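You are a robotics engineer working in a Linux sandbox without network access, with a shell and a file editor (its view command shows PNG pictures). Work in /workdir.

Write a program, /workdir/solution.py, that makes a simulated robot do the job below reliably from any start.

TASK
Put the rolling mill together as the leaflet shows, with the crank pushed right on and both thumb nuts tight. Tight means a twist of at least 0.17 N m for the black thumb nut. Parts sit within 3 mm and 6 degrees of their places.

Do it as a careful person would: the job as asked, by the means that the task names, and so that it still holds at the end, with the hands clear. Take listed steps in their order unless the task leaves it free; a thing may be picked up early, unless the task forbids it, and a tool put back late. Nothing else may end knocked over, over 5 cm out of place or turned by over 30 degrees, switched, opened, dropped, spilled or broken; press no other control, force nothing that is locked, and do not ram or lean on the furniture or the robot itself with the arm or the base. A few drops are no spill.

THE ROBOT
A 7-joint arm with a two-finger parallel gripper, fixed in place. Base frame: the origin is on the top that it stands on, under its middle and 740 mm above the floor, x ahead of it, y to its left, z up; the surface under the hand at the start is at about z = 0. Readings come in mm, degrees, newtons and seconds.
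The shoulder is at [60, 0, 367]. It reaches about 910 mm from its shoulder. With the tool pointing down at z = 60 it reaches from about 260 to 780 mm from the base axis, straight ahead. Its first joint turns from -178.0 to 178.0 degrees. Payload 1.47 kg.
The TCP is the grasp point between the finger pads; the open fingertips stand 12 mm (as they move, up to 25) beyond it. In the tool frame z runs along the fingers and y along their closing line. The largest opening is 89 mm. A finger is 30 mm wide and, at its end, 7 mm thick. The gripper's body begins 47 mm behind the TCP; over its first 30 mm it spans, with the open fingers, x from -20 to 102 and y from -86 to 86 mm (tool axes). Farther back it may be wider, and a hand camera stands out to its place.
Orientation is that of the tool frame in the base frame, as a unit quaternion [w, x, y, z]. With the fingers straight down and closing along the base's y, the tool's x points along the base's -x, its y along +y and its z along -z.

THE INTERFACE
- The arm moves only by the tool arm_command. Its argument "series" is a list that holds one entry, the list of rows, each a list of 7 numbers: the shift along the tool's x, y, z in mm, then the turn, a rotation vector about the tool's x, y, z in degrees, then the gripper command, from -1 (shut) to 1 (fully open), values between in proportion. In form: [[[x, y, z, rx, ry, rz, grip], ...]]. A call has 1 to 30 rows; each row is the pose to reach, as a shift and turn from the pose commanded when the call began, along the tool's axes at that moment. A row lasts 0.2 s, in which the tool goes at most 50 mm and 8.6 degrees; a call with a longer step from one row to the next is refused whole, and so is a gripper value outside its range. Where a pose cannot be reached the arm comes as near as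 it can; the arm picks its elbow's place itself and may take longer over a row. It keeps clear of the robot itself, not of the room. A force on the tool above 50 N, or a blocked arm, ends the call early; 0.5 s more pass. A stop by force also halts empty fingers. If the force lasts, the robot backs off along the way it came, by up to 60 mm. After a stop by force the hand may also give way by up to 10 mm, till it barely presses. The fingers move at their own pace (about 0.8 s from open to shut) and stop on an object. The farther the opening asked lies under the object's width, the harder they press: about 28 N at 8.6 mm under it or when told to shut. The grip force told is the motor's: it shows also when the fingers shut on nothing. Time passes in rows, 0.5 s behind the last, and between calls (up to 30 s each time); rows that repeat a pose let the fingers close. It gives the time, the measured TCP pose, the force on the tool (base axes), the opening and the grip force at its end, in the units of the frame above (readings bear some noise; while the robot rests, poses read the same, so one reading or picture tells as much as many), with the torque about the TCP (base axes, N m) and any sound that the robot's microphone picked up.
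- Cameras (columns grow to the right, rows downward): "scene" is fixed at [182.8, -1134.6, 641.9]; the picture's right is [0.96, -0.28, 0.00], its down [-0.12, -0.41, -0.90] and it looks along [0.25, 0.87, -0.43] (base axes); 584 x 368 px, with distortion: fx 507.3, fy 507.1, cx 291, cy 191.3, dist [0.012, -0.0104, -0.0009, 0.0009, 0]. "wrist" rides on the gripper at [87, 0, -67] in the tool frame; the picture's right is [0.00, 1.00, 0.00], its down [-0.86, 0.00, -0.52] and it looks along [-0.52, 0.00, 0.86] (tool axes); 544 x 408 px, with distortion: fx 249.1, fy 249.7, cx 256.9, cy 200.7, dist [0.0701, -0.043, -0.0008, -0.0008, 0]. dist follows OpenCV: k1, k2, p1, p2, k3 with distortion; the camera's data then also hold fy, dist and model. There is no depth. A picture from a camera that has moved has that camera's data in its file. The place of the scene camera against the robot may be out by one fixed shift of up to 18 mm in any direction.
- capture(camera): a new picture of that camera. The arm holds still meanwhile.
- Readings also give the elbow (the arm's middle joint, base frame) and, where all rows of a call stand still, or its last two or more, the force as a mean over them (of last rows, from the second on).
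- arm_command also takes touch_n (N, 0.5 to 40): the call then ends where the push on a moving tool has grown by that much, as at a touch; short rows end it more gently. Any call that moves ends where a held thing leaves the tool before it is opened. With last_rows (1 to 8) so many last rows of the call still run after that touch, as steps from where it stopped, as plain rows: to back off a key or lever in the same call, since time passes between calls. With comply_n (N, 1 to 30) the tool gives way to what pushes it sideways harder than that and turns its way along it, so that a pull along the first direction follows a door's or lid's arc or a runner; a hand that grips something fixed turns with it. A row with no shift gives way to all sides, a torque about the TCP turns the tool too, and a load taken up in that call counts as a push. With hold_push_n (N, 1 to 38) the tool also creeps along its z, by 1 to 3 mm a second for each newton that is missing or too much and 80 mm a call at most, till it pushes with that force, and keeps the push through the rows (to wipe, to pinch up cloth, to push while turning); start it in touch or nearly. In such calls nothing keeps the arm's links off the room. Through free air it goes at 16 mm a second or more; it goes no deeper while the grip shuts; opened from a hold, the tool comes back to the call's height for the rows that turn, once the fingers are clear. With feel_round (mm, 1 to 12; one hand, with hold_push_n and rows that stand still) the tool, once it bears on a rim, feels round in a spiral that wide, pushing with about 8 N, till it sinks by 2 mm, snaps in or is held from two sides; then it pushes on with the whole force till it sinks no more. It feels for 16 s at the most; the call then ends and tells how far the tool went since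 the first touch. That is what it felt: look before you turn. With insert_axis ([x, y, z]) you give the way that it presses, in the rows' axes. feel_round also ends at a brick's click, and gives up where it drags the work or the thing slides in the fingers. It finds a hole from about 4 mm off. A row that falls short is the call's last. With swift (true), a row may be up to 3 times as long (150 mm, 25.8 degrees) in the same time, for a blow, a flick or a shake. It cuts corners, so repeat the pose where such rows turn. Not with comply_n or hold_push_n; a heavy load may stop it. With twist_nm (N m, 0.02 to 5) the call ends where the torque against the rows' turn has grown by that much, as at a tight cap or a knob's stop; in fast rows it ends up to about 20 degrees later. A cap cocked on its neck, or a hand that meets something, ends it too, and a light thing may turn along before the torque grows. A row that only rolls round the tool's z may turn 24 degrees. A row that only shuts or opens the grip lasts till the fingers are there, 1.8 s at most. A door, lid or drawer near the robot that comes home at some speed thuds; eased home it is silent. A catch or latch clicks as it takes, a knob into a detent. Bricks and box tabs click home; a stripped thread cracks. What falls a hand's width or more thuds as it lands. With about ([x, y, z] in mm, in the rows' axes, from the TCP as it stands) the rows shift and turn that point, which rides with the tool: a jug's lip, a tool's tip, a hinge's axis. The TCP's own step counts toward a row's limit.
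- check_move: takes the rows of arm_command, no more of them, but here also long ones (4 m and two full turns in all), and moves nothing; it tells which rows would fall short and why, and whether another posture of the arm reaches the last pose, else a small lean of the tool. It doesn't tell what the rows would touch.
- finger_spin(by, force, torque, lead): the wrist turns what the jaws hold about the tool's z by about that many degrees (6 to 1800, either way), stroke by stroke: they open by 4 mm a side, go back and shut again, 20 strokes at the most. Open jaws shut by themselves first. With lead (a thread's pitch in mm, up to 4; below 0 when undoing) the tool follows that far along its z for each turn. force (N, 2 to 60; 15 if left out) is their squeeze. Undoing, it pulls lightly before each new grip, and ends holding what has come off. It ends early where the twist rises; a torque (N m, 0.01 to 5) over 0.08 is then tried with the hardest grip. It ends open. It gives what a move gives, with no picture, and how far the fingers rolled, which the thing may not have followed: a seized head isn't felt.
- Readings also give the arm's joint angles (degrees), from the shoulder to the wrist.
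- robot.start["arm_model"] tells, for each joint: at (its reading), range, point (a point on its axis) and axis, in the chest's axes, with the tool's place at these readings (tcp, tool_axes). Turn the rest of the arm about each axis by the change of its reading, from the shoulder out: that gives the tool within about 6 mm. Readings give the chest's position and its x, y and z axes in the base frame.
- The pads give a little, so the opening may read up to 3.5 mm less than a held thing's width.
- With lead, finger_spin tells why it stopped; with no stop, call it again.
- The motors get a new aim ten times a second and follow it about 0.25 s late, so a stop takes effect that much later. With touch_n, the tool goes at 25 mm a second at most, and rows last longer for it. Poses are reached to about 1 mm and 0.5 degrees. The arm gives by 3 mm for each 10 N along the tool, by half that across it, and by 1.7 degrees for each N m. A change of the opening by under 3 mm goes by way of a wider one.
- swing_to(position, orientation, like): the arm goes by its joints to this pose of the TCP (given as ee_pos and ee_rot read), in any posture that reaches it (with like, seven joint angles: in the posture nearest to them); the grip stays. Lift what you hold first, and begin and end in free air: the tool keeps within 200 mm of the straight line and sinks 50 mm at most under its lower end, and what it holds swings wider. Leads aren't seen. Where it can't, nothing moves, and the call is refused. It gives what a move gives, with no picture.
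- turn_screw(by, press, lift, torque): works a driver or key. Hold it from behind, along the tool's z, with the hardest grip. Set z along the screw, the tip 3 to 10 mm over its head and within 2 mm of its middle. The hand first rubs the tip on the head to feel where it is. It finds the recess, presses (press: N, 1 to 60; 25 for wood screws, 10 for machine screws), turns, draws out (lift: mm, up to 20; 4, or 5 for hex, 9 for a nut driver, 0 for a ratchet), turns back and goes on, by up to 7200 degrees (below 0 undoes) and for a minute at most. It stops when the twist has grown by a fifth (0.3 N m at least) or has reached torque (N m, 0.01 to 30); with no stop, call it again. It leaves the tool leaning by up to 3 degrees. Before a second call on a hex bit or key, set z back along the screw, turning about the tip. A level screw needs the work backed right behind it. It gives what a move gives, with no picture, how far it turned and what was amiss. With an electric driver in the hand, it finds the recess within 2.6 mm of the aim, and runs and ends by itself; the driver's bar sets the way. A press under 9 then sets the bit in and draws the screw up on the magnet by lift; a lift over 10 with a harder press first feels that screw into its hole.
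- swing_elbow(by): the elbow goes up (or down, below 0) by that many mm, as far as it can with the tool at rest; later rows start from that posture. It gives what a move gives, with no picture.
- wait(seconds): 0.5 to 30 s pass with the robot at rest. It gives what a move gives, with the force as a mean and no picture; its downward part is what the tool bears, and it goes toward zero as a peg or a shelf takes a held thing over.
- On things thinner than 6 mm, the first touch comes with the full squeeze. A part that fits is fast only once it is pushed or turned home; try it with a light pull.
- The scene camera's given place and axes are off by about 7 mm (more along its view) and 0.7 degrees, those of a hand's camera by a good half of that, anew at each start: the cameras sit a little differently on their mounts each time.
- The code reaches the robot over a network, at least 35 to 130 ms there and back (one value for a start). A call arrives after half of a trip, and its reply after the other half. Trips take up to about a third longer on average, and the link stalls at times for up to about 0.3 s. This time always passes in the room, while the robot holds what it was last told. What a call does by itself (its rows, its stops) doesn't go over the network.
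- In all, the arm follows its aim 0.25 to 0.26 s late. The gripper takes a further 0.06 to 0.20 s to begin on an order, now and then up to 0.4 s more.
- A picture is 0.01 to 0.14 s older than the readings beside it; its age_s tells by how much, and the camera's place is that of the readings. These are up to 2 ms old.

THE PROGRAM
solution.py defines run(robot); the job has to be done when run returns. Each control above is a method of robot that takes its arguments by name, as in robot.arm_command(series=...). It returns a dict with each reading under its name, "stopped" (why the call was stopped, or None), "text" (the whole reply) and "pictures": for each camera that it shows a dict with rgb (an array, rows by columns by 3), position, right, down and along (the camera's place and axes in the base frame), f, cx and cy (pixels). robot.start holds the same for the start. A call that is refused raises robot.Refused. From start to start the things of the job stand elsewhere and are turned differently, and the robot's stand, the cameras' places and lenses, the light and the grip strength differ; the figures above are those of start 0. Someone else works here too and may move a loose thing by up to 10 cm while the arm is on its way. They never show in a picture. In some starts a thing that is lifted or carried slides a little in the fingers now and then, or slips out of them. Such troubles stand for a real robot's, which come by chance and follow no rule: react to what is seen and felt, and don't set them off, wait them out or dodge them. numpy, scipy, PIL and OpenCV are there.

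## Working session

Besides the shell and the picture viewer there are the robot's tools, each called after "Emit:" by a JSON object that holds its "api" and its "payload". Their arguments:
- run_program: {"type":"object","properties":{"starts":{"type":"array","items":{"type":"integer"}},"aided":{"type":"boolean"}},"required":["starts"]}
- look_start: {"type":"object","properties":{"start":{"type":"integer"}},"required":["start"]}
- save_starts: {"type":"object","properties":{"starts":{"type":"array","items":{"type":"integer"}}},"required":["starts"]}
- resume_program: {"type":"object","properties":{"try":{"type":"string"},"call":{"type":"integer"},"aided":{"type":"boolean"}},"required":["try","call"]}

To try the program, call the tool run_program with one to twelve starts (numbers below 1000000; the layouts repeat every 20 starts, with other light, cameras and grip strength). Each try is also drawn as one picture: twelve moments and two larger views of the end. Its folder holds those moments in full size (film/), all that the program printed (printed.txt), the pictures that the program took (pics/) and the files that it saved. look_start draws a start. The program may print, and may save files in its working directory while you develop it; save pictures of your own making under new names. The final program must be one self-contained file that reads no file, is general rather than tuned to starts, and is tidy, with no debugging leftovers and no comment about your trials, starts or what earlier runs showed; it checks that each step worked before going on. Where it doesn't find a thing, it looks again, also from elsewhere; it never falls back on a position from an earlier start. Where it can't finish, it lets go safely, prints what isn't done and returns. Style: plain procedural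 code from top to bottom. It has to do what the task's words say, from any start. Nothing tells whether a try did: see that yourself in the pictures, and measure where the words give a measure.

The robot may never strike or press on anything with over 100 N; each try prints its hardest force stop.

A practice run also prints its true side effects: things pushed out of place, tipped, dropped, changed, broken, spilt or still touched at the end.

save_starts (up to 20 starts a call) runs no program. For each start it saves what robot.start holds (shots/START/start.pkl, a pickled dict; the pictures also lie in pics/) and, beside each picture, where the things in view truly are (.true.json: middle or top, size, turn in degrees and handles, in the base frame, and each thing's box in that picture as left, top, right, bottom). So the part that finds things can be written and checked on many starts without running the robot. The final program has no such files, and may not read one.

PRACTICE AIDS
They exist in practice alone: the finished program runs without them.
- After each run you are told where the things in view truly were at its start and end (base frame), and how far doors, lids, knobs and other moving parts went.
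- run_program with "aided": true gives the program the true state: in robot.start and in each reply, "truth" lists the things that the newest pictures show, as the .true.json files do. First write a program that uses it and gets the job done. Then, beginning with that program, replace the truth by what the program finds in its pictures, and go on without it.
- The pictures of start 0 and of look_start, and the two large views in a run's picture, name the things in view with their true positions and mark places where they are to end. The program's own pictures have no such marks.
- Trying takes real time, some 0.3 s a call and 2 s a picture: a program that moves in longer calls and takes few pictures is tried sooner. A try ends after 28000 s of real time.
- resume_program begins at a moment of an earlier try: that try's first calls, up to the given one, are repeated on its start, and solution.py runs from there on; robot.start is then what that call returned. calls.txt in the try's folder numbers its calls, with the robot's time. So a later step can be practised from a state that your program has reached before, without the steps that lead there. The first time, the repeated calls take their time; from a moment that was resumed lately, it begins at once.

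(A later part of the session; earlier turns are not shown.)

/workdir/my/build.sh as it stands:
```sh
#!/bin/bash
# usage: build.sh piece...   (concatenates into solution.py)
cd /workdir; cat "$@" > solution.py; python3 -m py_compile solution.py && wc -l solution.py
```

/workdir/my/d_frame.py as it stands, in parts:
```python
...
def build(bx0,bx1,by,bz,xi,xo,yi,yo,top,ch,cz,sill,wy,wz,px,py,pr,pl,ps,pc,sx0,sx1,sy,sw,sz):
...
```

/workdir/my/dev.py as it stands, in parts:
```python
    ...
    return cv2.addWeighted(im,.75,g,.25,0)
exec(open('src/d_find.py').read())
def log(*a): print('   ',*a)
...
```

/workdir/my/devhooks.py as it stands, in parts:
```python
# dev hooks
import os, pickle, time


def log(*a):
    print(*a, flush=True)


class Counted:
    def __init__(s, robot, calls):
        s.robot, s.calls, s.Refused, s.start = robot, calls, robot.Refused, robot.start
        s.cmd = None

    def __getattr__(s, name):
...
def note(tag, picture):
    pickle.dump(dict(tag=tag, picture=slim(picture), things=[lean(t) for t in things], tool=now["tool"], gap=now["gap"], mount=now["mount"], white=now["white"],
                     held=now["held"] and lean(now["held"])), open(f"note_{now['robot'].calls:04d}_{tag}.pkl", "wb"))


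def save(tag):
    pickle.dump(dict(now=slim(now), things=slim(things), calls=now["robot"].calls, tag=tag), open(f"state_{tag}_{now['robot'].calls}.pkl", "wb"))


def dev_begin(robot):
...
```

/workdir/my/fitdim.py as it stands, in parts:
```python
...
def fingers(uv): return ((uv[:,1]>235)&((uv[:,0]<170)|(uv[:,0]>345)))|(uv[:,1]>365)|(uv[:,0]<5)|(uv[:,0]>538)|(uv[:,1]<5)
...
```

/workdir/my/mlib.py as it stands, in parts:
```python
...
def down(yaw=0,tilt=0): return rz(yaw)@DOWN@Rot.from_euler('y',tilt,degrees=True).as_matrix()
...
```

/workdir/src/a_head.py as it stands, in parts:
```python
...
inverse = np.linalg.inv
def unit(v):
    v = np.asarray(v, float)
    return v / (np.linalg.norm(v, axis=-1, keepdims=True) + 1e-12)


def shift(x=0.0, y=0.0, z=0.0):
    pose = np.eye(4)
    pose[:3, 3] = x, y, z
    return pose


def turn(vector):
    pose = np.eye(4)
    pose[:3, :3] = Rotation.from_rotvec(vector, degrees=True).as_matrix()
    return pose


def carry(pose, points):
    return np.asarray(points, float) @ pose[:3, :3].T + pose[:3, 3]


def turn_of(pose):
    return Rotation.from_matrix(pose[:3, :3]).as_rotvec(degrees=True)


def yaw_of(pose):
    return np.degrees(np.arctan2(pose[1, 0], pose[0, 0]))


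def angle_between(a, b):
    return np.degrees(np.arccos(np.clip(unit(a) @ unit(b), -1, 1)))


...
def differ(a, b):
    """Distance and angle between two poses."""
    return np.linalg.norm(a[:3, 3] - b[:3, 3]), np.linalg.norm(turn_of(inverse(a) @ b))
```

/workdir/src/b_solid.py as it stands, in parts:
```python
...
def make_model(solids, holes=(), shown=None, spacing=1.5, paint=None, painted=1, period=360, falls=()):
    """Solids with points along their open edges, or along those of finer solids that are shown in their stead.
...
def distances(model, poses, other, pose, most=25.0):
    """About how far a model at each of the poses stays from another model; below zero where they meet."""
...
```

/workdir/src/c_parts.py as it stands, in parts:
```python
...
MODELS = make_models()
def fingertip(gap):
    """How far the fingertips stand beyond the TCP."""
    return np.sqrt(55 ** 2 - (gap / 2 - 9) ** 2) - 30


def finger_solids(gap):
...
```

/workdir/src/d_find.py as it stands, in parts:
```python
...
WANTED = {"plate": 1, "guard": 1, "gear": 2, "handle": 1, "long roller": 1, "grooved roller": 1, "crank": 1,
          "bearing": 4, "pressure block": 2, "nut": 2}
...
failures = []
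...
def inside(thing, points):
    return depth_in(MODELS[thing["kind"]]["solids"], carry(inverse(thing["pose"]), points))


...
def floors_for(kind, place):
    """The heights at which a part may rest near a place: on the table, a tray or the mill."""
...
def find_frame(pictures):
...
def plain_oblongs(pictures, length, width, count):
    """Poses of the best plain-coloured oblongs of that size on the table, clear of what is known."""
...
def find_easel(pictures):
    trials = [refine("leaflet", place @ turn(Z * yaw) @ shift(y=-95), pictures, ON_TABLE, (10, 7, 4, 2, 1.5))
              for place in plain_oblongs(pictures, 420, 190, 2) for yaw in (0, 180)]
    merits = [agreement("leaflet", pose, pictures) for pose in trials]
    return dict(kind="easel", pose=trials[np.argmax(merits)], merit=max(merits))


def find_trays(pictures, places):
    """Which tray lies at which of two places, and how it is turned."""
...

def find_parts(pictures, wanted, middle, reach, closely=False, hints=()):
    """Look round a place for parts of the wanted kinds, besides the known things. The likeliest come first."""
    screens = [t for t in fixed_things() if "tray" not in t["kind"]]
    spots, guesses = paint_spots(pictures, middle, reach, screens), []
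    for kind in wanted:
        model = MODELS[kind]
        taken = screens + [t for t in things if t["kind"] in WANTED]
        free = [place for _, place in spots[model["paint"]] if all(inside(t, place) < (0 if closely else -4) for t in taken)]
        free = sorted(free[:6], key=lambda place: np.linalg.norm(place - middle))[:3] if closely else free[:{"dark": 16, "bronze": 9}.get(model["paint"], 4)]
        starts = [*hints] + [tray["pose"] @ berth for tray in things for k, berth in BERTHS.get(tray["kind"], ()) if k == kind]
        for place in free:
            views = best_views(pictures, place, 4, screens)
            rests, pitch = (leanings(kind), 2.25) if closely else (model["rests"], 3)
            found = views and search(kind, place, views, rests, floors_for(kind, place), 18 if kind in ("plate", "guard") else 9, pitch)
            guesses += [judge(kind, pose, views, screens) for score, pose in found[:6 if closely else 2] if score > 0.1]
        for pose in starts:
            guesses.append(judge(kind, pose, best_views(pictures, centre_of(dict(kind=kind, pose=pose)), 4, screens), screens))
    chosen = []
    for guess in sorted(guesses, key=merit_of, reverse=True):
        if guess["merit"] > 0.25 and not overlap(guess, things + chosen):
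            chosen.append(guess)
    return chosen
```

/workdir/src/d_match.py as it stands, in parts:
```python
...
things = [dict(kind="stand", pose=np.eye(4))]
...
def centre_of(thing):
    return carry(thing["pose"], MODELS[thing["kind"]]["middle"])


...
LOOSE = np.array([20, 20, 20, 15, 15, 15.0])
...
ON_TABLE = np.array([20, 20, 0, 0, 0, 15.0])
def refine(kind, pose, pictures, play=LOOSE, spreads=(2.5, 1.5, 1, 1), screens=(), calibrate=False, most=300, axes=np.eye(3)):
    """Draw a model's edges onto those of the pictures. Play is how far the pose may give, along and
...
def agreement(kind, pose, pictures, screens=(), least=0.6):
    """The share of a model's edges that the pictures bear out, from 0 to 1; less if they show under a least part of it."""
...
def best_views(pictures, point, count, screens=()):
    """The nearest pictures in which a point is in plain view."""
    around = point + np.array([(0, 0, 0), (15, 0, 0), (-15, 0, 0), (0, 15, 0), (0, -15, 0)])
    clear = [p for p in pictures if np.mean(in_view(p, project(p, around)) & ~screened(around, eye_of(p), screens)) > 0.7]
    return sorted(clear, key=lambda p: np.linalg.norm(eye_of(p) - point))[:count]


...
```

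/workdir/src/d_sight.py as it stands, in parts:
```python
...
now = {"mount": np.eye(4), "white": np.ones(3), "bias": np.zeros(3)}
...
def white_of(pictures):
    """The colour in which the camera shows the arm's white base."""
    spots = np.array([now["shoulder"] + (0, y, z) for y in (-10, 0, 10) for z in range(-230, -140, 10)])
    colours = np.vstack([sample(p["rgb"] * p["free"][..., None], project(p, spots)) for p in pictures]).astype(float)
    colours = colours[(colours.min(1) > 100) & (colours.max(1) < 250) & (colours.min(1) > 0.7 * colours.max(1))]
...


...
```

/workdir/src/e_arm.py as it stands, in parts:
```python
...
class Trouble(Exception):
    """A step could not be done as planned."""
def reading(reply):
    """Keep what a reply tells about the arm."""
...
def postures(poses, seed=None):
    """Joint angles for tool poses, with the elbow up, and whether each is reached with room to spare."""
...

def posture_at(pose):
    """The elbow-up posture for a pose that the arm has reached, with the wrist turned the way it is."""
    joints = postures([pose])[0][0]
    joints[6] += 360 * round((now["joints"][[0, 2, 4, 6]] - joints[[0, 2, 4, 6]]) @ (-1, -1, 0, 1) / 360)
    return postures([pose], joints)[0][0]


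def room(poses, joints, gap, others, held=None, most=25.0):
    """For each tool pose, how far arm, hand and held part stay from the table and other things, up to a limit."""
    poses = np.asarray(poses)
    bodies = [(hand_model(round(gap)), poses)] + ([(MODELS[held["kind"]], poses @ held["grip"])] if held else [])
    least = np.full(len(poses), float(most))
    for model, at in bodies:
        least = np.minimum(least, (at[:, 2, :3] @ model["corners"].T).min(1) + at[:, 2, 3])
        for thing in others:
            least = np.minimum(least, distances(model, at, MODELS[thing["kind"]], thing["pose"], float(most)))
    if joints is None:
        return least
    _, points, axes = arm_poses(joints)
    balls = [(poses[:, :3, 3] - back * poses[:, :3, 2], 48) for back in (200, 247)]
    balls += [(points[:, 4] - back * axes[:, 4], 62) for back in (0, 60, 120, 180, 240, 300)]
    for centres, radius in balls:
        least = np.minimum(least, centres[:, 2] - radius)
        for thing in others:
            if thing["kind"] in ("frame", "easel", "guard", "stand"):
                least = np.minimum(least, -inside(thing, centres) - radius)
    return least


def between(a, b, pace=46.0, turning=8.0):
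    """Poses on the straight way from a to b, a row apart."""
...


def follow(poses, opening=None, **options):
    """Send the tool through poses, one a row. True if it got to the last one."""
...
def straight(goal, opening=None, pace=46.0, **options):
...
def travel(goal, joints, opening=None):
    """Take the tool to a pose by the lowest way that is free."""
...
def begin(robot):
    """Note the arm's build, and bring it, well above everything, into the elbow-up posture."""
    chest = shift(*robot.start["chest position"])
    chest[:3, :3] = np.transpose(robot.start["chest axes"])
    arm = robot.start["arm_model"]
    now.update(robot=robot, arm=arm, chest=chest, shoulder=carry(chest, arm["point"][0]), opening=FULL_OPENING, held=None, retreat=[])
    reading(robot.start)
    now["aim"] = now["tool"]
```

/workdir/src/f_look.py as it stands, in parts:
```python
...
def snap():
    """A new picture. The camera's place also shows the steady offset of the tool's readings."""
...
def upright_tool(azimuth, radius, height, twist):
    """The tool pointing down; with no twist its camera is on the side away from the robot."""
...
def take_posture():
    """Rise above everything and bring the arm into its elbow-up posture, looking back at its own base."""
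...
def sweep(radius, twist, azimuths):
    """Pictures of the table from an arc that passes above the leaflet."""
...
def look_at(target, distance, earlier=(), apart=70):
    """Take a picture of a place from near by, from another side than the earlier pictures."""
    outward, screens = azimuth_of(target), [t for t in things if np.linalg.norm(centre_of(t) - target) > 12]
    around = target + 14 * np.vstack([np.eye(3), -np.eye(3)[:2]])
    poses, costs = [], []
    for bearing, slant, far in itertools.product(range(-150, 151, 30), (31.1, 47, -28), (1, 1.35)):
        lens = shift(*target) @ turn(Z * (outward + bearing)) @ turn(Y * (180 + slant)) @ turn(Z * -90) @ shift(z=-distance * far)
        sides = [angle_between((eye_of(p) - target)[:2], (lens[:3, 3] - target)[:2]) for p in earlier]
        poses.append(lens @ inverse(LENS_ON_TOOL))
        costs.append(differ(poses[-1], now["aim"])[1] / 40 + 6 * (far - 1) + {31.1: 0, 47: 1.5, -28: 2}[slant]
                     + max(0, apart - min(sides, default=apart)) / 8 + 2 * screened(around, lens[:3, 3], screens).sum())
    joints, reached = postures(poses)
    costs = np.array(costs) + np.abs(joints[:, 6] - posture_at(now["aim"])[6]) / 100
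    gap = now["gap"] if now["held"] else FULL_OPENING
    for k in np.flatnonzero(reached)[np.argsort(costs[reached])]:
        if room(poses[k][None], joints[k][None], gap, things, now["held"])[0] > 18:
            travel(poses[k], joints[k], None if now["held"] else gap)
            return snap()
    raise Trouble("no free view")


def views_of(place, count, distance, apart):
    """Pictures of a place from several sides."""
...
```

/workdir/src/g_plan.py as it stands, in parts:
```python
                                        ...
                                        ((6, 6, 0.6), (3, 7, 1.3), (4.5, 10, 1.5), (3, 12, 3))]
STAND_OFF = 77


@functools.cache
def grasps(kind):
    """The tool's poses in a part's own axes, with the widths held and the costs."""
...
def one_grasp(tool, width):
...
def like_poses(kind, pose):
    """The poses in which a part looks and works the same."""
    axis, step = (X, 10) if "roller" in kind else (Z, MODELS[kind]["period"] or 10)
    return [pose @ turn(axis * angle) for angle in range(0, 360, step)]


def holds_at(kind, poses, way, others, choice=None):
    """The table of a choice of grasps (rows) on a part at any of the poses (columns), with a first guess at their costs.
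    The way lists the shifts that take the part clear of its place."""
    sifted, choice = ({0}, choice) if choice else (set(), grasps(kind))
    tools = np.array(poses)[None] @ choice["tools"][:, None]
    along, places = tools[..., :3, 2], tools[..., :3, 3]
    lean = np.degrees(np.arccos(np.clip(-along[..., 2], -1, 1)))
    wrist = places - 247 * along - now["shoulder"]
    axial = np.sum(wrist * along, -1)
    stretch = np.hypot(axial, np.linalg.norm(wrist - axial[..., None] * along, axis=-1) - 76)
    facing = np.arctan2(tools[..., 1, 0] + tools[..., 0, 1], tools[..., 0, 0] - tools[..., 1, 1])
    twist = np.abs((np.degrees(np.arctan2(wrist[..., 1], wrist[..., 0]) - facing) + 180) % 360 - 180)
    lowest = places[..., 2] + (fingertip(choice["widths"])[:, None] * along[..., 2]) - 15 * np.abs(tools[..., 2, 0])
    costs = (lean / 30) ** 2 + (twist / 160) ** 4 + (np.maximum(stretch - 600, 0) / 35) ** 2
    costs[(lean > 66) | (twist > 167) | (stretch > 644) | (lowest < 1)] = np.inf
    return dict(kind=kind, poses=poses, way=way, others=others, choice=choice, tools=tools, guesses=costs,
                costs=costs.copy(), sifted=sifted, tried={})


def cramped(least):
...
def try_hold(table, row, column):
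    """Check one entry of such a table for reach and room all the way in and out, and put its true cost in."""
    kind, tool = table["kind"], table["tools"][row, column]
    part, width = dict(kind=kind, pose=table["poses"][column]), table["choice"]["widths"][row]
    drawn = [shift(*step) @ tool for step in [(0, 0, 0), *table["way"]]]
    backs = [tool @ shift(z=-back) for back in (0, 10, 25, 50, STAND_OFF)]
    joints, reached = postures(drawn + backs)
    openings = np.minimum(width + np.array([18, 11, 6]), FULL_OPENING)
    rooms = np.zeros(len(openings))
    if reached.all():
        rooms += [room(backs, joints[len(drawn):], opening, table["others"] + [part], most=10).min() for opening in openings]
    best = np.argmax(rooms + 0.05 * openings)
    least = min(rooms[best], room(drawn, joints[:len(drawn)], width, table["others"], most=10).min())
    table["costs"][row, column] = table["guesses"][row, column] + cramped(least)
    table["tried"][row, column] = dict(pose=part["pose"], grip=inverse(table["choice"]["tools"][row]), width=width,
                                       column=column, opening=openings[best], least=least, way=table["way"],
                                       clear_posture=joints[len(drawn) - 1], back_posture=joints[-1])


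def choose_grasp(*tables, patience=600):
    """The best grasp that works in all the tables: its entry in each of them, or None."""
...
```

```bash
cd /workdir; cat > my/sub.py <<'EOF'
def sub(f,*pairs):
    s=open(f).read()
    for a,b in pairs:
        assert s.count(a)==1,(f,a,s.count(a))
        s=s.replace(a,b)
    open(f,'w').write(s)
EOF
python3 - <<'EOF'
exec(open('my/sub.py').read())
s=open('src/e_arm.py').read()
a=s.index('def posture_at'); b=s.index('def room(poses')
s=s[:a]+'''def posture_at(pose):
    return postures([pose])[0][0]


'''+s[b:]
open('src/e_arm.py','w').write(s)
s=open('src/f_look.py').read().replace('postures([pose])[0][0]','posture_at(pose)').replace('posture_at(now["aim"])[6]','now["joints"][6]')
open('src/f_look.py','w').write(s)
sub('src/g_plan.py',
 ('sifted, choice = ({0}, choice) if choice else (set(), grasps(kind))','sifted, slack, choice = ({0}, 1.5, choice) if choice else (set(), 0, grasps(kind))'),
 ('sifted=sifted, tried={})','sifted=sifted, slack=slack, tried={})'),
 ('table["guesses"][row, column] + cramped(least)','table["guesses"][row, column] + cramped(least + table["slack"])'),
 ('''    axis, step = (X, 10) if "roller" in kind else (Z, MODELS[kind]["period"] or 10)
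    return [pose @ turn(axis * angle) for angle in range(0, 360, step)]''','''    step = 10 if "roller" in kind else MODELS[kind]["period"] or 10
    return [pose @ turn(ROUND.get(kind, Z) * angle) for angle in range(0, 360, step)]'''),
 ('STAND_OFF = 77\n','STAND_OFF = 77\nROUND = {"long roller": X, "grooved roller": X, "nut": Z, "gear": Z}\n'))
sub('src/d_find.py',
 ('closely=False, hints=()):\n    """Look round a place for parts of the wanted kinds, besides the known things. The likeliest come first."""',
  'closely=0, hints=()):\n    """Look round a place for parts of the wanted kinds, besides the known things; the likeliest come first.\n    Closely is the number of patches to try in all ways of leaning, in place of a quick look at many."""'),
 ('sorted(free[:6], key=lambda place: np.linalg.norm(place - middle))[:3] if closely else free[:{"dark": 16, "bronze": 9}.get(model["paint"], 4)]',
  'sorted(free[:2 * closely], key=lambda place: np.linalg.norm(place - middle))[:closely] or free[:{"dark": 16, "bronze": 9}.get(model["paint"], 4)]'))
EOF
cat > src/h_work.py <<'EOF'


# ---------------------------------------------------------------- handling

def known(kind):
    return next(thing for thing in things if thing["kind"] == kind)


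def besides(part):
    return [thing for thing in things if thing is not part]


def screens_for(part):
    held = [dict(kind=now["held"]["kind"], pose=now["tool"] @ now["held"]["grip"])] if now["held"] else []
    return [t for t in besides(part) if t["kind"] != "roller tray" or "roller" in part["kind"]] + held


def feel_toward(goal, outward, marks, force, beyond=5):
    """Move along a line to just beyond the goal, slowly at the marked distances from it, till the tool
    meets something. How far short of the goal it ends."""
    places, place = [], (now["aim"] - goal)[:3, 3] @ outward
    while place > -beyond:
        ahead = [mark + 2.5 for mark in marks if mark - 3 < place] or [place]
        place = max(place - 45, min(place - 1.7, max(ahead)), -beyond)
        places.append(shift(*outward * place) @ goal)
    arrived = follow(places, touch_n=force)
    short = (now["tool"] - goal)[:3, 3] @ outward
    if not arrived:
        now["aim"] = shift(*outward * short) @ goal
    return short


def set_fingers(opening):
    follow([now["aim"]], opening)


def rested(kind, pose):
    """The pose put flat on what lies under it, if it nearly is; else None."""
    model = MODELS[kind]
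    middle = carry(pose, model["middle"])
    for rest in model["rests"]:
        up = pose[:3, :3] @ rest[2, :3]
        if kind in ROUND:
            along, rise = pose[:3, :3] @ ROUND[kind], rest[2, :3] @ ROUND[kind]
            up = rise * along + np.sqrt(max(0, 1 - rise ** 2)) * unit(Z - along[2] * along)
        flat = shift(*middle) @ turn(unit(np.cross(up, Z)) * angle_between(up, Z)) @ shift(*-middle) @ pose
        drops = floors_for(kind, middle) - carry(flat, model["corners"])[:, 2].min()
        flat = shift(z=min(drops, key=abs)) @ flat
        if np.abs(carry(flat, model["corners"]) - carry(pose, model["corners"]))[:, 2].max() < 2.4 and up[2] > 0:
            return flat


def adopt(found, place, **marks):
    """Take the likeliest of the parts found near a place into the known things."""
    part = max(found, key=lambda part: part["merit"] - np.linalg.norm((centre_of(part) - place)[:2]) / 1000, default=None)
    if part:
        part.update(marks)
        things.append(part)
    return part


def examine(part, hints=()):
    """Look from two sides at where a part was thought to be, and put what is found there in its stead."""
    kind, place = part["kind"], centre_of(part)
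    views = views_of(place, 2, 150 + 1.2 * MODELS[kind]["radius"], 70)
    note("examine", views[0]); note("examine2", views[1])  #dev
    things[:] = besides(part)
    found = find_parts(views, [kind], place, 120, closely=3, hints=[part["pose"], *hints])
    log("  examine", kind, place.round(), [(round(float(t["merit"]), 2), centre_of(t).round().tolist(), round(angle_between(t["pose"][:3, 2], Z))) for t in found[:3]])  #dev
    part = adopt([t for t in found if t["merit"] > 0.35], place, handled=part.get("handled"))
    if part:
        part["sure"] = np.linalg.norm(centre_of(part) - place) < (45 if part["merit"] > 0.5 else 15)
    else:
        failures.append((kind, place))
    return part


def hunt(kind, place, hints=()):
    """Look from all sides round a place for a part that was dropped or moved there."""
    place = np.r_[place[:2], 25]
    views = views_of(place, 4, 290, 85)
    for view in views: note("hunt", view)  #dev
    found = find_parts(views, [kind], place, 240, closely=6, hints=hints)
    log("  hunt", kind, place.round(), [(round(float(t["merit"]), 2), centre_of(t).round().tolist(), round(angle_between(t["pose"][:3, 2], Z))) for t in found[:3]])  #dev
    adopt(found, place, handled=True)


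def confirm(part, picture):
    """Sharpen a part's pose with a new picture from near by."""
    kind, screens = part["kind"], screens_for(part)
    flat = rested(kind, part["pose"])
    pose = refine(kind, part["pose"] if flat is None else flat, [picture], ON_TABLE, (5, 3, 2, 1.5, 1), screens)
    distance = differ(pose, part["pose"])[0]
    if flat is None:
        pose = refine(kind, pose, [picture] + part["views"], LOOSE, (2, 1.5, 1, 1), screens)
    merit = agreement(kind, pose, [picture], screens, 0.4)
    log(f"  confirm flat={flat is not None} merit {merit:.2f} moved {distance:.1f} {np.round(differ(pose, part['pose']), 1)} tilt {angle_between(pose[:3, 2], Z):.0f}")  #dev
    if merit < 0.33 or distance > 5:
        raise Trouble("it doesn't lie as it seemed to")
    part["pose"] = pose


def fit_in_hand(picture, pose, play):
    """How well, and in which pose, the held part fits a picture."""
    MODELS["fingers"] = make_model(finger_solids(now["gap"] + 1)[::2], spacing=9)
    kind, tool = now["held"]["kind"], now["tool"]
    views, screens = [dict(picture, free=np.ones_like(picture["free"]))], [dict(kind="fingers", pose=tool)]
    pose = refine(kind, pose, views, np.array(play), (4, 2.5, 1.5, 1, 1), screens, axes=tool[:3, :3], most=400)
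    return agreement(kind, pose, views, screens, 0.3), pose


def measure_grip(picture):
    """Read from a picture how the part sits between the fingers. True if it has slid."""
    part, tool = now["held"], now["tool"]
    before = tool @ part["grip"]
    merit, pose = fit_in_hand(picture, before, (1.5, 1.5, 0, 0, 1.2, 0))
    starts = [shift(z=-drop) @ tool @ turn(Y * angle) @ part["grip"] for drop in (2, 6) for angle in (-7, 0, 7)]
    other_merit, other = max((fit_in_hand(picture, start, (6, 1.5, 6, 0, 9, 0)) for start in starts), key=lambda fit: fit[0])
    slid = other_merit > merit + 0.07
    log("  grip", *[f"{m:.2f} {((carry(p, MODELS[part['kind']]['middle']) - carry(before, MODELS[part['kind']]['middle'])) @ tool[:3, :3]).round(1)} {(turn_of(p @ inverse(before)) @ tool[:3, :3])[1]:.1f}" for m, p in ((merit, pose), (other_merit, other))], "SLID" * slid)  #dev
    part["grip"] = inverse(tool) @ (other if slid else pose)
    if max(merit, other_merit) < 0.22:
        part["tries"] = np.inf
        raise Trouble("it can't be made out in the fingers")
    return slid and (differ(other, before)[0] > 2.5 or differ(other, before)[1] > 3)


def reach_for(part, hold):
    """Bring the open fingers round a part, after a last look at it. The tool's pose for the grasp."""
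    like = inverse(part["pose"]) @ hold["pose"]
    travel(hold["pose"] @ inverse(hold["grip"]) @ shift(z=-STAND_OFF), hold["back_posture"], hold["opening"])
    part["sure"], now["retreat"] = False, [now["aim"]]
    picture = snap()
    note("before", picture)  #dev
    confirm(part, picture)
    tool = part["pose"] @ like @ inverse(hold["grip"])
    straight(tool @ shift(z=-24), pace=22)
    if feel_toward(tool, -tool[:3, 2], [], 6, 0) > 3:
        failures.append((part["kind"], centre_of(part)))
        raise Trouble("the fingers met something")
    return tool


def pick(part, hold):
    """Grasp a part and lift it clear."""
    tool = reach_for(part, hold)
    set_fingers(0)
    log(f"  grasp off {(inverse(tool) @ now['tool'])[:3, 3].round(1)} gap {now['gap']} of {hold['width']} force {now['force']}")  #dev
    if not -4.5 < now["gap"] - hold["width"] < 2.5:
        set_fingers(hold["opening"])
        failures.append((part["kind"], centre_of(part)))
        raise Trouble("the grasp missed")
    picture = snap()
    miss = (inverse(now["tool"]) @ tool)[:3, 3]
    things[:] = besides(part)
    part.update(grip=shift(miss[0], 0, miss[2]) @ hold["grip"], gap=now["gap"], width=hold["width"], tries=0, handled=True, views=[])
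    now.update(held=part, retreat=[shift(*step) @ tool for step in hold["way"]])
    note("closed", picture)  #dev
    measure_grip(picture)
    draw_back()


def draw_back():
    """Leave a tight place by the way that was noted on coming in."""
    way = [now["aim"], *now["retreat"]]
    follow([pose for a, b in zip(way, way[1:]) for pose in between(a, b, 20)])
    now["retreat"] = []


def let_go(hold):
    """Open the fingers and draw them back."""
    part = now["held"]
    part["pose"] = now["tool"] @ part["grip"]
    things.append(part)
    now.update(held=None, retreat=[now["aim"] @ shift(z=-back) for back in (10, 22, 40, STAND_OFF)])
    set_fingers(hold["opening"])
    draw_back()


def present_grasp():
    return one_grasp(inverse(now["held"]["grip"]), now["held"]["width"])


def put_down(poses=()):
    """Set the held part down in one of the poses, or else wherever it can rest."""
    part = now["held"]
    holds = poses and choose_grasp(holds_at(part["kind"], poses, LIFT, things, present_grasp()))
    holds = holds or choose_grasp(resting_places(part, MODELS[part["kind"]]["rests"], present_grasp()))
    if not holds:
        raise Trouble("no place to put it down")
    tool = holds[0]["pose"] @ inverse(part["grip"])
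    travel(shift(*LIFT[-1]) @ tool, holds[0]["clear_posture"])
    now["retreat"] = [now["aim"]]
    note("aside", snap())  #dev
    straight(shift(z=22) @ tool, pace=25)
    short = feel_toward(tool, Z, [], 4, 8)
    log(f"  put down short {short:.1f} {bool(now['stopped'])} force {now['force']}")  #dev
    let_go(holds[0])
    part.update(pose=holds[0]["pose"], sure=abs(short) < 3.5 and part["tries"] == 0, merit=1)


def free_spots(part, count):
    """Level places on the table or a tray, in easy reach and far from all other things."""
    trays = [t for t in things if "tray" in t["kind"]]
    outline_points = np.vstack([carry(t["pose"], MODELS[t["kind"]]["corners"]) for t in trays + [known("frame")]])
    hull = ConvexHull(outline_points[:, :2]).equations
    spots = np.array([upright_tool(azimuth, radius, 4, 0)[:3, 3] for azimuth in range(-90, 91, 3) for radius in range(300, 601, 20)])
    on_tray = np.max([inside(t, spots) for t in trays], 0) > 0
    rim = np.min([np.abs((np.abs(carry(inverse(t["pose"]), spots)[:, :2]) - MODELS[t["kind"]]["half"][:2]).max(1)) for t in trays], 0)
    rim = np.where(on_tray, rim, np.minimum(rim, -(spots[:, :2] @ hull[:, :2].T + hull[:, 2]).max(1)))
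    clear = np.full(len(spots), 130.0)
    for thing in besides(part):
        skin = carry(thing["pose"], MODELS[thing["kind"]]["skin"])
        skin = skin[skin[:, 2] > 9]
        if len(skin):
            clear = np.minimum(clear, np.where(inside(thing, spots + 10 * Z) > 0, 0, KDTree(skin[:, :2]).query(spots[:, :2])[0]))
    merits = np.minimum(clear, rim - MODELS[part["kind"]]["half"][:2].max() + 95) - np.abs(np.linalg.norm((spots - now["shoulder"])[:, :2], axis=1) - 430) / 5
    merits[rim < 25] = -np.inf
    chosen = []
    for _ in range(count):
        best = merits.argmax()
        chosen.append(np.r_[spots[best, :2], 8 * on_tray[best]])
        merits[np.linalg.norm(spots - spots[best], axis=1) < 70] = -np.inf
    return chosen


LIFT = [Z * 20, Z * 60]


def resting_places(part, rests, choice=None):
    """The table of grasps on a part that rests on a free spot; upright is liked best."""
    model = MODELS[part["kind"]]
    poses = [shift(*spot) @ turn(Z * yaw) @ shift(*-carry(rest, model["middle"])[:2], -carry(rest, model["corners"])[:, 2].min()) @ rest
             for spot in free_spots(part, 2) for rest in rests for yaw in range(0, 360, 30)]
    table = holds_at(part["kind"], poses, LIFT, besides(part), choice)
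    for name in ("costs", "guesses"):
        table[name] += [angle_between(pose[:3, 2], Z) / 10 for pose in poses]
    return table
EOF
cat > src/i_job.py <<'EOF'


# --------------------------------------------------------------- the steps

def make_step(kind, x, y, z, mouth):
    """A part's seat in the frame's axes, the way that leads clear of it, and how far out on that way it first meets its guide."""
    rise = 162 - z - MODELS[kind]["corners"][:, 2].min()
    way = [X * 34, X * 34 + Z * rise / 2, X * 34 + Z * rise] if kind == "crank" else [Z * rise * share for share in (0.25, 0.5, 1)]
    return dict(kind=kind, place=shift(x, y, z), way=way, mouth=mouth)


NUT_TRAVEL = 6
STEPS = [make_step("bearing", -40, 0, 50, 76), make_step("bearing", 40, 0, 50, 76), make_step("long roller", 0, 0, 66, 28),
         make_step("bearing", -40, 0, 81, 45), make_step("bearing", 40, 0, 81, 45), make_step("grooved roller", 0, 0, 97, 28),
         make_step("pressure block", -40, 0, 112, 14), make_step("pressure block", 40, 0, 112, 14),
         make_step("guard", -63.3, 0, 12.2, 6), make_step("plate", 0, 0, 126, 22.4),
         make_step("nut", 40, 40, 136 + NUT_TRAVEL, 6.4), make_step("nut", -40, -40, 136 + NUT_TRAVEL, 6.4),
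         make_step("gear", -40, 0, 136, 13.5), make_step("gear", 40, 0, 136, 13.5), make_step("handle", 0, 0, 136, 13.5),
         make_step("crank", 66, 0, 66, 26)]


def seat_of(step):
    return known("frame")["pose"] @ step["place"]


def way_of(step):
    return [known("frame")["pose"][:3, :3] @ shifted for shifted in step["way"]]


def seats(step, others, choice=None):
    return holds_at(step["kind"], like_poses(step["kind"], seat_of(step)), way_of(step), others, choice)


def sits(part, step):
    kind, pose, seat = part["kind"], part["pose"], seat_of(step)
    if kind in ROUND:
        angle = angle_between(pose[:3, :3] @ ROUND[kind], seat[:3, :3] @ ROUND[kind])
    else:
        angle = min(differ(pose, like)[1] for like in like_poses(kind, seat))
    log(f"  sits {(inverse(seat) @ pose)[:3, 3].round(1)} {angle:.1f}") if differ(pose, seat)[0] < 30 else 0  #dev
    return differ(pose, seat)[0] < 2.7 and angle < 5.5


def move_mill(change):
    for thing in things:
        if thing.get("seated"):
            thing["pose"] = change @ thing["pose"]


def sight_mill(picture, kind="frame"):
    """Follow the mill's small shifts by one of its big parts."""
    anchor = known(kind)
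    screens = screens_for(anchor)
    pose = refine(kind, anchor["pose"], [picture], ON_TABLE, (4, 2.5, 1.5, 1), screens, most=600)
    merit = agreement(kind, pose, [picture], screens, 0.15)
    log(f"  {kind} merit {merit:.2f} moved {(inverse(anchor['pose']) @ pose)[:2, 3].round(1)} {yaw_of(inverse(anchor['pose']) @ pose):.1f}")  #dev
    if merit < 0.33 or differ(pose, anchor["pose"])[0] > 6:
        known("frame")["sure"] = False
        raise Trouble("the mill isn't where it was")
    move_mill(pose @ inverse(anchor["pose"]))


def find_mill_again():
    frame = known("frame")
    views = views_of(centre_of(frame), 3, 340, 100)
    found = find_frame(views)
    starts = [frame["pose"]] + ([] if found is None else [found, found @ turn(Z * 180)])
    poses = [refine("frame", start, views, ON_TABLE, (5, 3, 2, 1.5, 1), most=600) for start in starts]
    merits = [agreement("frame", pose, views) - differ(pose, frame["pose"])[1] / 1500 for pose in poses]
    log("  mill again", np.round(merits, 2), [np.round(differ(pose, frame["pose"]), 1) for pose in poses])  #dev
    if max(merits) < 0.2:
        raise Trouble("the mill isn't to be seen")
    move_mill(poses[np.argmax(merits)] @ inverse(frame["pose"]))
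    frame["sure"] = True


def locate(step):
    """A loose part for a step, with its pose well known; None if there is none to be found."""
    kind, arcs = step["kind"], [(370, -90, range(-72, 79, 25)), (600, 0, range(70, -71, -20))] * 2
    for _ in range(12):
        loose = [thing for thing in things if thing["kind"] == kind and not thing.get("seated")]
        part = max(loose, key=lambda part: (bool(part.get("handled")), part["sure"], part["merit"]), default=None)
        if part and part["sure"]:
            return part
        if part:
            if not examine(part) and part["merit"] > 0.45:
                hunt(kind, centre_of(part))
        elif arcs:
            middle = centre_of(known("frame"))
            adopt(find_parts(sweep(*arcs.pop(0)), [kind], middle, 560), middle)


def plan_move(part, step):
    """The hold for picking a part up, and the poses to put it down in first if no one grasp takes it to its seat."""
    kind, others, lift = part["kind"], besides(part), LIFT
    if distances(MODELS[kind], part["pose"][None], MODELS["frame"], known("frame")["pose"])[0] < 6 and centre_of(part)[2] > 30:
        lift = way_of(step) if differ(part["pose"], seat_of(step))[0] < step["mouth"] else [Z * 20, Z * 50, Z * (185 - centre_of(part)[2])]
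    lying, seated = holds_at(kind, like_poses(kind, part["pose"]), lift, others), seats(step, others)
    direct = choose_grasp(lying, seated)
    if direct and direct[0]["cost"] < 7:
        return direct[0], []
    aside = resting_places(part, MODELS[kind]["rests"][:1])
    for _ in range(12):
        second = choose_grasp(aside, seated)
        if not second or direct and direct[0]["cost"] < second[0]["cost"] + 3:
            break
        first = choose_grasp(lying, holds_at(kind, like_poses(kind, second[0]["pose"]), LIFT, others))
        if first:
            return first[0], [first[1]["pose"]]
        aside["costs"][:, second[0]["column"]] = aside["guesses"][:, second[0]["column"]] = np.inf
    if direct:
        return direct[0], []
    first = choose_grasp(lying, resting_places(part, MODELS[kind]["rests"]))
    if not first:
        part["sure"] = False
        failures.append((kind, centre_of(part)))
        raise Trouble("no way to grasp it")
    return first[0], [first[1]["pose"]]


def press(outward, force, **options):
    follow([now["aim"]] * 2, hold_push_n=force, insert_axis=(-outward @ now["aim"][:3, :3]).tolist(), **options)


def insert(step, hold):
    """Bring the held part over its seat, set it in by feel, and look whether it sits."""
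    part, kind = now["held"], step["kind"]
    like = inverse(seat_of(step)) @ hold["pose"]
    travel(shift(*hold["way"][-1]) @ hold["pose"] @ inverse(part["grip"]), hold["clear_posture"])
    picture = snap()
    note("hover", picture)  #dev
    if measure_grip(picture):
        raise Trouble("it slid in the fingers")
    sight_mill(picture, "plate" if kind in ("gear", "handle") else "frame")
    part["tries"] += 1
    goal, outward = seat_of(step) @ like @ inverse(part["grip"]), unit(way_of(step)[0])
    mouth = shift(*outward * (step["mouth"] + 4)) @ goal
    corner = [shift(*way_of(step)[0]) @ goal] * (kind == "crank")
    now["retreat"] = [*corner, now["aim"]]
    for pose in [*corner, mouth]:
        straight(pose, pace=20)
    base = now["force"]  #dev
    short = feel_toward(goal, outward, [step["mouth"], 0], 8)
    log(f"  insert off {(inverse(seat_of(step)) @ (now['tool'] - goal))[:3, 3].round(1)} {bool(now['stopped'])} force {((now['force'] - base) @ seat_of(step)[:3, :3]).round(1)} gap {now['gap']}")  #dev
    for push in (12, 12, 12) if kind != "crank" else (10, 16, 24, 32):
        if short > 2:
            press(outward, push, feel_round=3)
            short = (now["tool"] - goal)[:3, 3] @ outward
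            log("  feel:", now["stopped"], (inverse(seat_of(step)) @ (now['tool'] - goal))[:3, 3].round(1), ((now['force'] - base) @ seat_of(step)[:3, :3]).round(1), now["text"].count("heard") and now["text"].split("heard")[1])  #dev
            note("feel", snap())  #dev
    if short > min(5, step["mouth"] - 3) or short < -4:
        raise Trouble("it won't go in")
    let_go(hold)
    part["pose"] = seat_of(step) @ like
    picture, screens = snap(), screens_for(part)
    note("after", picture)  #dev
    pose = refine(kind, part["pose"], [picture], np.array([1, 1, 1, 3, 3, 3]) + 4 * np.r_[np.abs(step["way"][0]) > 0, 0, 0, 0], screens=screens, axes=seat_of(step)[:3, :3])
    merit = agreement(kind, pose, [picture], screens, 0.2)
    log(f"  after merit {merit:.2f}")  #dev
    part["sure"] = merit > 0.3 and sits(dict(part, pose=pose), step)
    if not part["sure"] and not examine(part) and abs(short) < 2:
        things.append(dict(part, sure=True))


def get_clear(step):
    """After a trouble: draw back, and look for what was dropped or moved."""
    part, place = now["held"], now["tool"][:3, 3]
    if part and abs(now["gap"] - part["gap"]) > 4:
        now["held"] = None
        set_fingers(0)
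        part.update(gap=now["gap"], width=round(now["gap"]), tries=np.inf)
        now["held"] = part if now["gap"] > 3 else None
    draw_back()
    if not known("frame")["sure"]:
        find_mill_again()
    if part and not now["held"]:
        hunt(step["kind"], place, [seat_of(step)])


def fit(step):
    """Get a part onto its seat, with new attempts where something goes wrong."""
    for _ in range(20):
        try:
            get_clear(step)
            if now["held"]:
                holds = now["held"]["tries"] < 2 and choose_grasp(seats(step, things, present_grasp()))
                if holds:
                    insert(step, holds[0])
                else:
                    put_down()
                continue
            part = locate(step)
            if not part:
                break
            if sits(part, step):
                part["seated"] = True
                return part
            hold, aside = plan_move(part, step)
            log(f" {step['kind']} aside={bool(aside)} cost {hold['cost']:.1f} lean {angle_between((hold['pose'] @ inverse(hold['grip']))[:3, 2], -Z):.0f} call {now['robot'].calls} t={now['clock']:.0f}")  #dev
            pick(part, hold)
            if aside:
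                put_down(aside)
        except (Trouble, now["robot"].Refused) as trouble:
            print(f"{step['kind']}: {trouble}")
    raise Trouble(f"the {step['kind']} couldn't be fitted")


def tighten(nut):
    """Run a nut down its stud till the twist is well over what is asked, and see that it is down."""
    spin = one_grasp(shift(z=10.5) @ turn(X * 180) @ shift(z=4.5 - fingertip(25)), 25)
    holds = choose_grasp(holds_at("nut", like_poses("nut", nut["pose"]), LIFT[:1], besides(nut), spin))
    if not holds:
        raise Trouble("no way to turn the nut")
    tool = reach_for(nut, holds[0])
    for _ in range(4):
        reply = reading(now["robot"].finger_spin(by=1800, force=15, torque=0.26, lead=1.0))
        now.update(aim=now["tool"], opening=now["gap"])
        log("  spin", reply["clock"], (inverse(tool) @ now['tool'])[:3, 3].round(1), reply["fingers rolled"], reply["strokes"], reply["stopped"], now["text"].count("heard") and now["text"].split("heard")[1])  #dev
        if now["stopped"]:
            break
    tight = "torque asked for" in (now["stopped"] or "")
    now["retreat"] = [now["aim"] @ shift(z=-back) for back in (10, 22, 40, STAND_OFF)]
    draw_back()
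    nut["pose"] = shift(z=-NUT_TRAVEL) @ nut["pose"]
    picture = snap()
    note("tight", picture)  #dev
    pose = refine("nut", nut["pose"], [picture], np.array([0.7, 0.7, 9, 0, 0, 0]), (4, 2.5, 1.5, 1), screens_for(nut))
    log(f"  tight {tight} {(pose - nut['pose'])[:3, 3].round(1)} {agreement('nut', pose, [picture], screens_for(nut)):.2f}")  #dev


def survey():
    """Find the frame, the easel, the trays and the parts, and the camera's true seat on the hand."""
    take_posture()
    pictures = [snap()]
    now["white"] = white_of(pictures)
    pictures += sweep(370, -90, range(-72, 79, 25))
    frame = dict(kind="frame", pose=find_frame(pictures), seated=True, sure=True)
    frame["pose"] = refine("frame", frame["pose"], best_views(pictures, centre_of(frame), 8), ON_TABLE, (4, 3, 2, 1.5), calibrate=True)
    things.append(frame)
    things.append(find_easel(pictures))
    pictures += views_of(centre_of(frame), 4, 260, 85)
    frame["pose"] = refine("frame", frame["pose"], best_views(pictures, centre_of(frame), 10), ON_TABLE, (4, 3, 2, 1.5, 1, 1), calibrate=True, most=600)
    places = list(plain_oblongs(pictures, 276, 250, 2))
    for place in sorted(places, key=lambda place: differ(place, now["tool"])[0]):
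        pictures += views_of(place[:3, 3], 2, 330, 100)
    things.extend(find_trays(pictures, places))
    for part in find_parts(pictures, WANTED, centre_of(frame), 560):
        if sum(t["kind"] == part["kind"] for t in things) < WANTED[part["kind"]]:
            part["sure"] = part["merit"] > 0.5 and rested(part["kind"], part["pose"]) is not None and (part["pose"][2, 2] > 0.9 or "roller" in part["kind"])
            things.append(part)
    log("found", " ".join(f"{t['kind'][:4]} {t['merit']:.2f}{'' if t.get('sure', 1) else '?'}" for t in things[2:]))  #dev


def run(robot):
    first = dev_begin(robot)  #dev
    if first is None:
        survey()
    try:
        for number, step in list(enumerate(STEPS))[first or 0:]:
            save(number)  #dev
            part = fit(step)
            if step["kind"] == "nut" and not os.path.exists("/workdir/my/nospin"):
                tighten(part)
    except Trouble as trouble:
        print("NOT DONE", trouble)
    save("end")  #dev
EOF
echo "src/a_head.py src/b_solid.py src/c_parts.py src/d_sight.py src/d_match.py src/d_find.py src/e_arm.py src/f_look.py src/g_plan.py src/h_work.py src/i_job.py" > my/pieces
python3 - <<'EOF'
exec(open('my/sub.py').read())
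sub('my/devhooks.py',('''        reading(robot.start)
''','''        reading(robot.start)
        now.setdefault("retreat", []); known("frame").setdefault("seated", True); known("frame").setdefault("sure", True)
        for t in things: t.setdefault("sure", False)
        failures[:] = state.get("failures", [])
'''),('calls=now["robot"].calls, tag=tag)','calls=now["robot"].calls, tag=tag, failures=failures)'),
('''def log(*a):
    print(*a, flush=True)''','''def log(*a):
    with open("log.txt", "a") as f:
        builtins.print(*a, file=f)


def print(*a):
    log("!!", *a)
    if "NOT DONE" in str(a[0]).upper() or os.path.exists("/workdir/my/loud"):
        builtins.print(*a, flush=True)'''),('import os, pickle, time','import os, pickle, time, builtins'))
EOF
my/build.sh $(cat my/pieces) my/devhooks.py; ls runs/018_start11/state*
```

```text
1658 solution.py
runs/018_start11/state_10_239.pkl
runs/018_start11/state_10_243.pkl
runs/018_start11/state_11_261.pkl
runs/018_start11/state_11_265.pkl
runs/018_start11/state_11_281.pkl
runs/018_start11/state_12_298.pkl
runs/018_start11/state_12_302.pkl
runs/018_start11/state_12_306.pkl
runs/018_start11/state_13_322.pkl
```

```bash
cd /workdir; touch my/nospin; cat my/resume.txt
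```

```text
/workdir/runs/016_start11/state_10_239.pkl
```

Emit:
{"api": "resume_program", "payload": {"try": "runs/016_start11", "call": 239}}

```text
start 11: the program crashed; ended at 371 s after 10 calls; force stops 0; side effects: mill nut0 is still touched; picture: runs/019_start11/film.png
truly, at the start (base frame, mm): rolling mill frame middle [482.0, 2.0, 74.0], turned 47.0 degrees; bronze bearing block middle [405.0, -129.0, 24.0], turned 103.0 degrees; bronze bearing block middle [453.0, -301.0, 20.0], turned -175.0 degrees; bronze bearing block middle [306.0, -397.0, 19.0], turned 88.0 degrees; bronze bearing block middle [294.0, -17.0, 20.0], turned -144.0 degrees; long shaft roller middle [264.0, -124.0, 28.0], turned 43.0 degrees; steel pressure block middle [601.0, -154.0, 6.0], turned -76.0 degrees; grooved roller middle [299.0, -181.0, 28.0], turned 43.0 degrees; steel pressure block middle [298.0, -285.0, 14.0], turned -70.0 degrees; yellow gear guard middle [386.0, 42.0, 54.0], turned -63.0 degrees; mill top plate middle [552.0, 164.0, 28.0], turned 24.0 degrees; brass adjusting gear middle [661.0, 74.0, 21.0], turned 45.0 degrees; brass adjusting gear middle [721.0, 134.0, 21.0], turned 45.0 degrees; red adjusting handle middle [776.0, 233.0, 34.0], turned 71.0 degrees; rolling mill crank middle [722.0, 301.0, 37.0], turned 86.0 degrees; black thumb nut middle [642.0, -53.0, 8.0], turned -141.0 degrees
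truly, at the end (base frame, mm): rolling mill frame middle [482.0, 2.0, 74.0], turned 47.0 degrees; bronze bearing block middle [520.0, 43.0, 66.0], turned -133.0 degrees; bronze bearing block middle [520.0, 43.0, 97.0], turned 47.0 degrees; steel pressure block middle [465.0, -16.0, 118.0], turned -134.0 degrees; steel pressure block middle [520.0, 43.0, 118.0], turned -133.0 degrees; yellow gear guard middle [448.0, -32.0, 66.0], turned 47.0 degrees; mill top plate middle [492.0, 14.0, 138.0], turned 47.0 degrees; brass adjusting gear middle [661.0, 74.0, 21.0], turned 45.0 degrees; red adjusting handle middle [776.0, 233.0, 34.0], turned 71.0 degrees; black thumb nut middle [642.0, -55.0, 8.0], turned -141.0 degrees; black thumb nut middle [828.0, 81.0, 9.0], turned -49.0 degrees; gear board middle [693.0, 163.0, 40.0], turned 45.0 degrees; roller board middle [326.0, -201.0, 15.0], turned 43.0 degrees; rolling mill leaflet middle [313.0, 204.0, 133.0], turned 40.0 degrees
Traceback (most recent call last):
  File "solution.py", line 1576, in run
    part = fit(step)
  File "solution.py", line 1515, in fit
    pick(part, hold)
    ~~~~^^^^^^^^^^^^
  File "solution.py", line 1236, in pick
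    measure_grip(picture)
    ~~~~~~~~~~~~^^^^^^^^^
  File "solution.py", line 1197, in measure_grip
    log("  grip", *[f"{m:.2f} {((carry(p, MODELS[part['kind']]['middle']) - carry(before, MODELS[part['kind']]['middle'])) @ tool[:3, :3]).round(1)} {(turn_of(p @ inverse(before)) @ tool[:3, :3])[1]:.1f}" for m, p in ((merit, pose), (other_merit, other))], "SLID" * slid)  #dev
                                                                                                                                                                                                                                                                 ~~~~~~~^~~~~~
TypeError: can't multiply sequence by non-int of type 'numpy.bool'
```

```bash
cd /workdir; cat $(ls -d runs/* | tail -1)/log.txt | cut -c1-260
```

```text
  examine nut [642. -53.   8.] [(0.85, [641.0, -54.0, 8.0], 1)]
 nut aside=False cost 0.5 lean 1 call 243 t=362
  confirm flat=True merit 0.88 moved 0.5 [0.5 1.9] tilt 0
  grasp off [-0.5  1.2  1.4] gap 24.6 of 25 force [-0.06  0.15 -0.24]
```

```bash
cd /workdir; sed -i 's/"SLID" \* slid/"SLID" * int(slid)/' src/h_work.py; my/build.sh $(cat my/pieces) my/devhooks.py; python3 -m pyflakes solution.py 2>&1 | head
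```

```text
1658 solution.py
python3.13: No module named pyflakes
```

Emit:
{"api": "resume_program", "payload": {"try": "runs/016_start11", "call": 239}}

```text
start 11: the program ran to its end; ended at 670 s after 189 calls; force stops 0; side effects: none; picture: runs/020_start11/film.png
truly, at the start (base frame, mm): rolling mill frame middle [482.0, 2.0, 74.0], turned 47.0 degrees; bronze bearing block middle [405.0, -129.0, 24.0], turned 103.0 degrees; bronze bearing block middle [453.0, -301.0, 20.0], turned -175.0 degrees; bronze bearing block middle [306.0, -397.0, 19.0], turned 88.0 degrees; bronze bearing block middle [294.0, -17.0, 20.0], turned -144.0 degrees; long shaft roller middle [264.0, -124.0, 28.0], turned 43.0 degrees; steel pressure block middle [601.0, -154.0, 6.0], turned -76.0 degrees; grooved roller middle [299.0, -181.0, 28.0], turned 43.0 degrees; steel pressure block middle [298.0, -285.0, 14.0], turned -70.0 degrees; yellow gear guard middle [386.0, 42.0, 54.0], turned -63.0 degrees; mill top plate middle [552.0, 164.0, 28.0], turned 24.0 degrees; brass adjusting gear middle [661.0, 74.0, 21.0], turned 45.0 degrees; brass adjusting gear middle [721.0, 134.0, 21.0], turned 45.0 degrees; red adjusting handle middle [776.0, 233.0, 34.0], turned 71.0 degrees; rolling mill crank middle [722.0, 301.0, 37.0], turned 86.0 degrees; black thumb nut middle [642.0, -53.0, 8.0], turned -141.0 degrees
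truly, at the end (base frame, mm): rolling mill frame middle [482.0, 2.0, 74.0], turned 47.0 degrees; bronze bearing block middle [519.0, 42.0, 66.0], turned -132.0 degrees; bronze bearing block middle [519.0, 43.0, 97.0], turned 47.0 degrees; long shaft roller middle [496.0, 18.0, 66.0], turned 47.0 degrees; steel pressure block middle [465.0, -16.0, 118.0], turned -134.0 degrees; grooved roller middle [488.0, 10.0, 97.0], turned 47.0 degrees; steel pressure block middle [519.0, 43.0, 118.0], turned -133.0 degrees; yellow gear guard middle [448.0, -32.0, 66.0], turned 47.0 degrees; mill top plate middle [491.0, 14.0, 138.0], turned 47.0 degrees; brass adjusting gear middle [464.0, -16.0, 141.0], turned 17.0 degrees; brass adjusting gear middle [519.0, 43.0, 141.0], turned -13.0 degrees; red adjusting handle middle [492.0, 14.0, 162.0], turned 47.0 degrees; rolling mill crank middle [545.0, 70.0, 47.0], turned 48.0 degrees; black thumb nut middle [490.0, 70.0, 149.0], turned -127.0 degrees; black thumb nut middle [494.0, -43.0, 149.0], turned -70.0 degrees; gear board middle [693.0, 163.0, 40.0], turned 45.0 degrees
```

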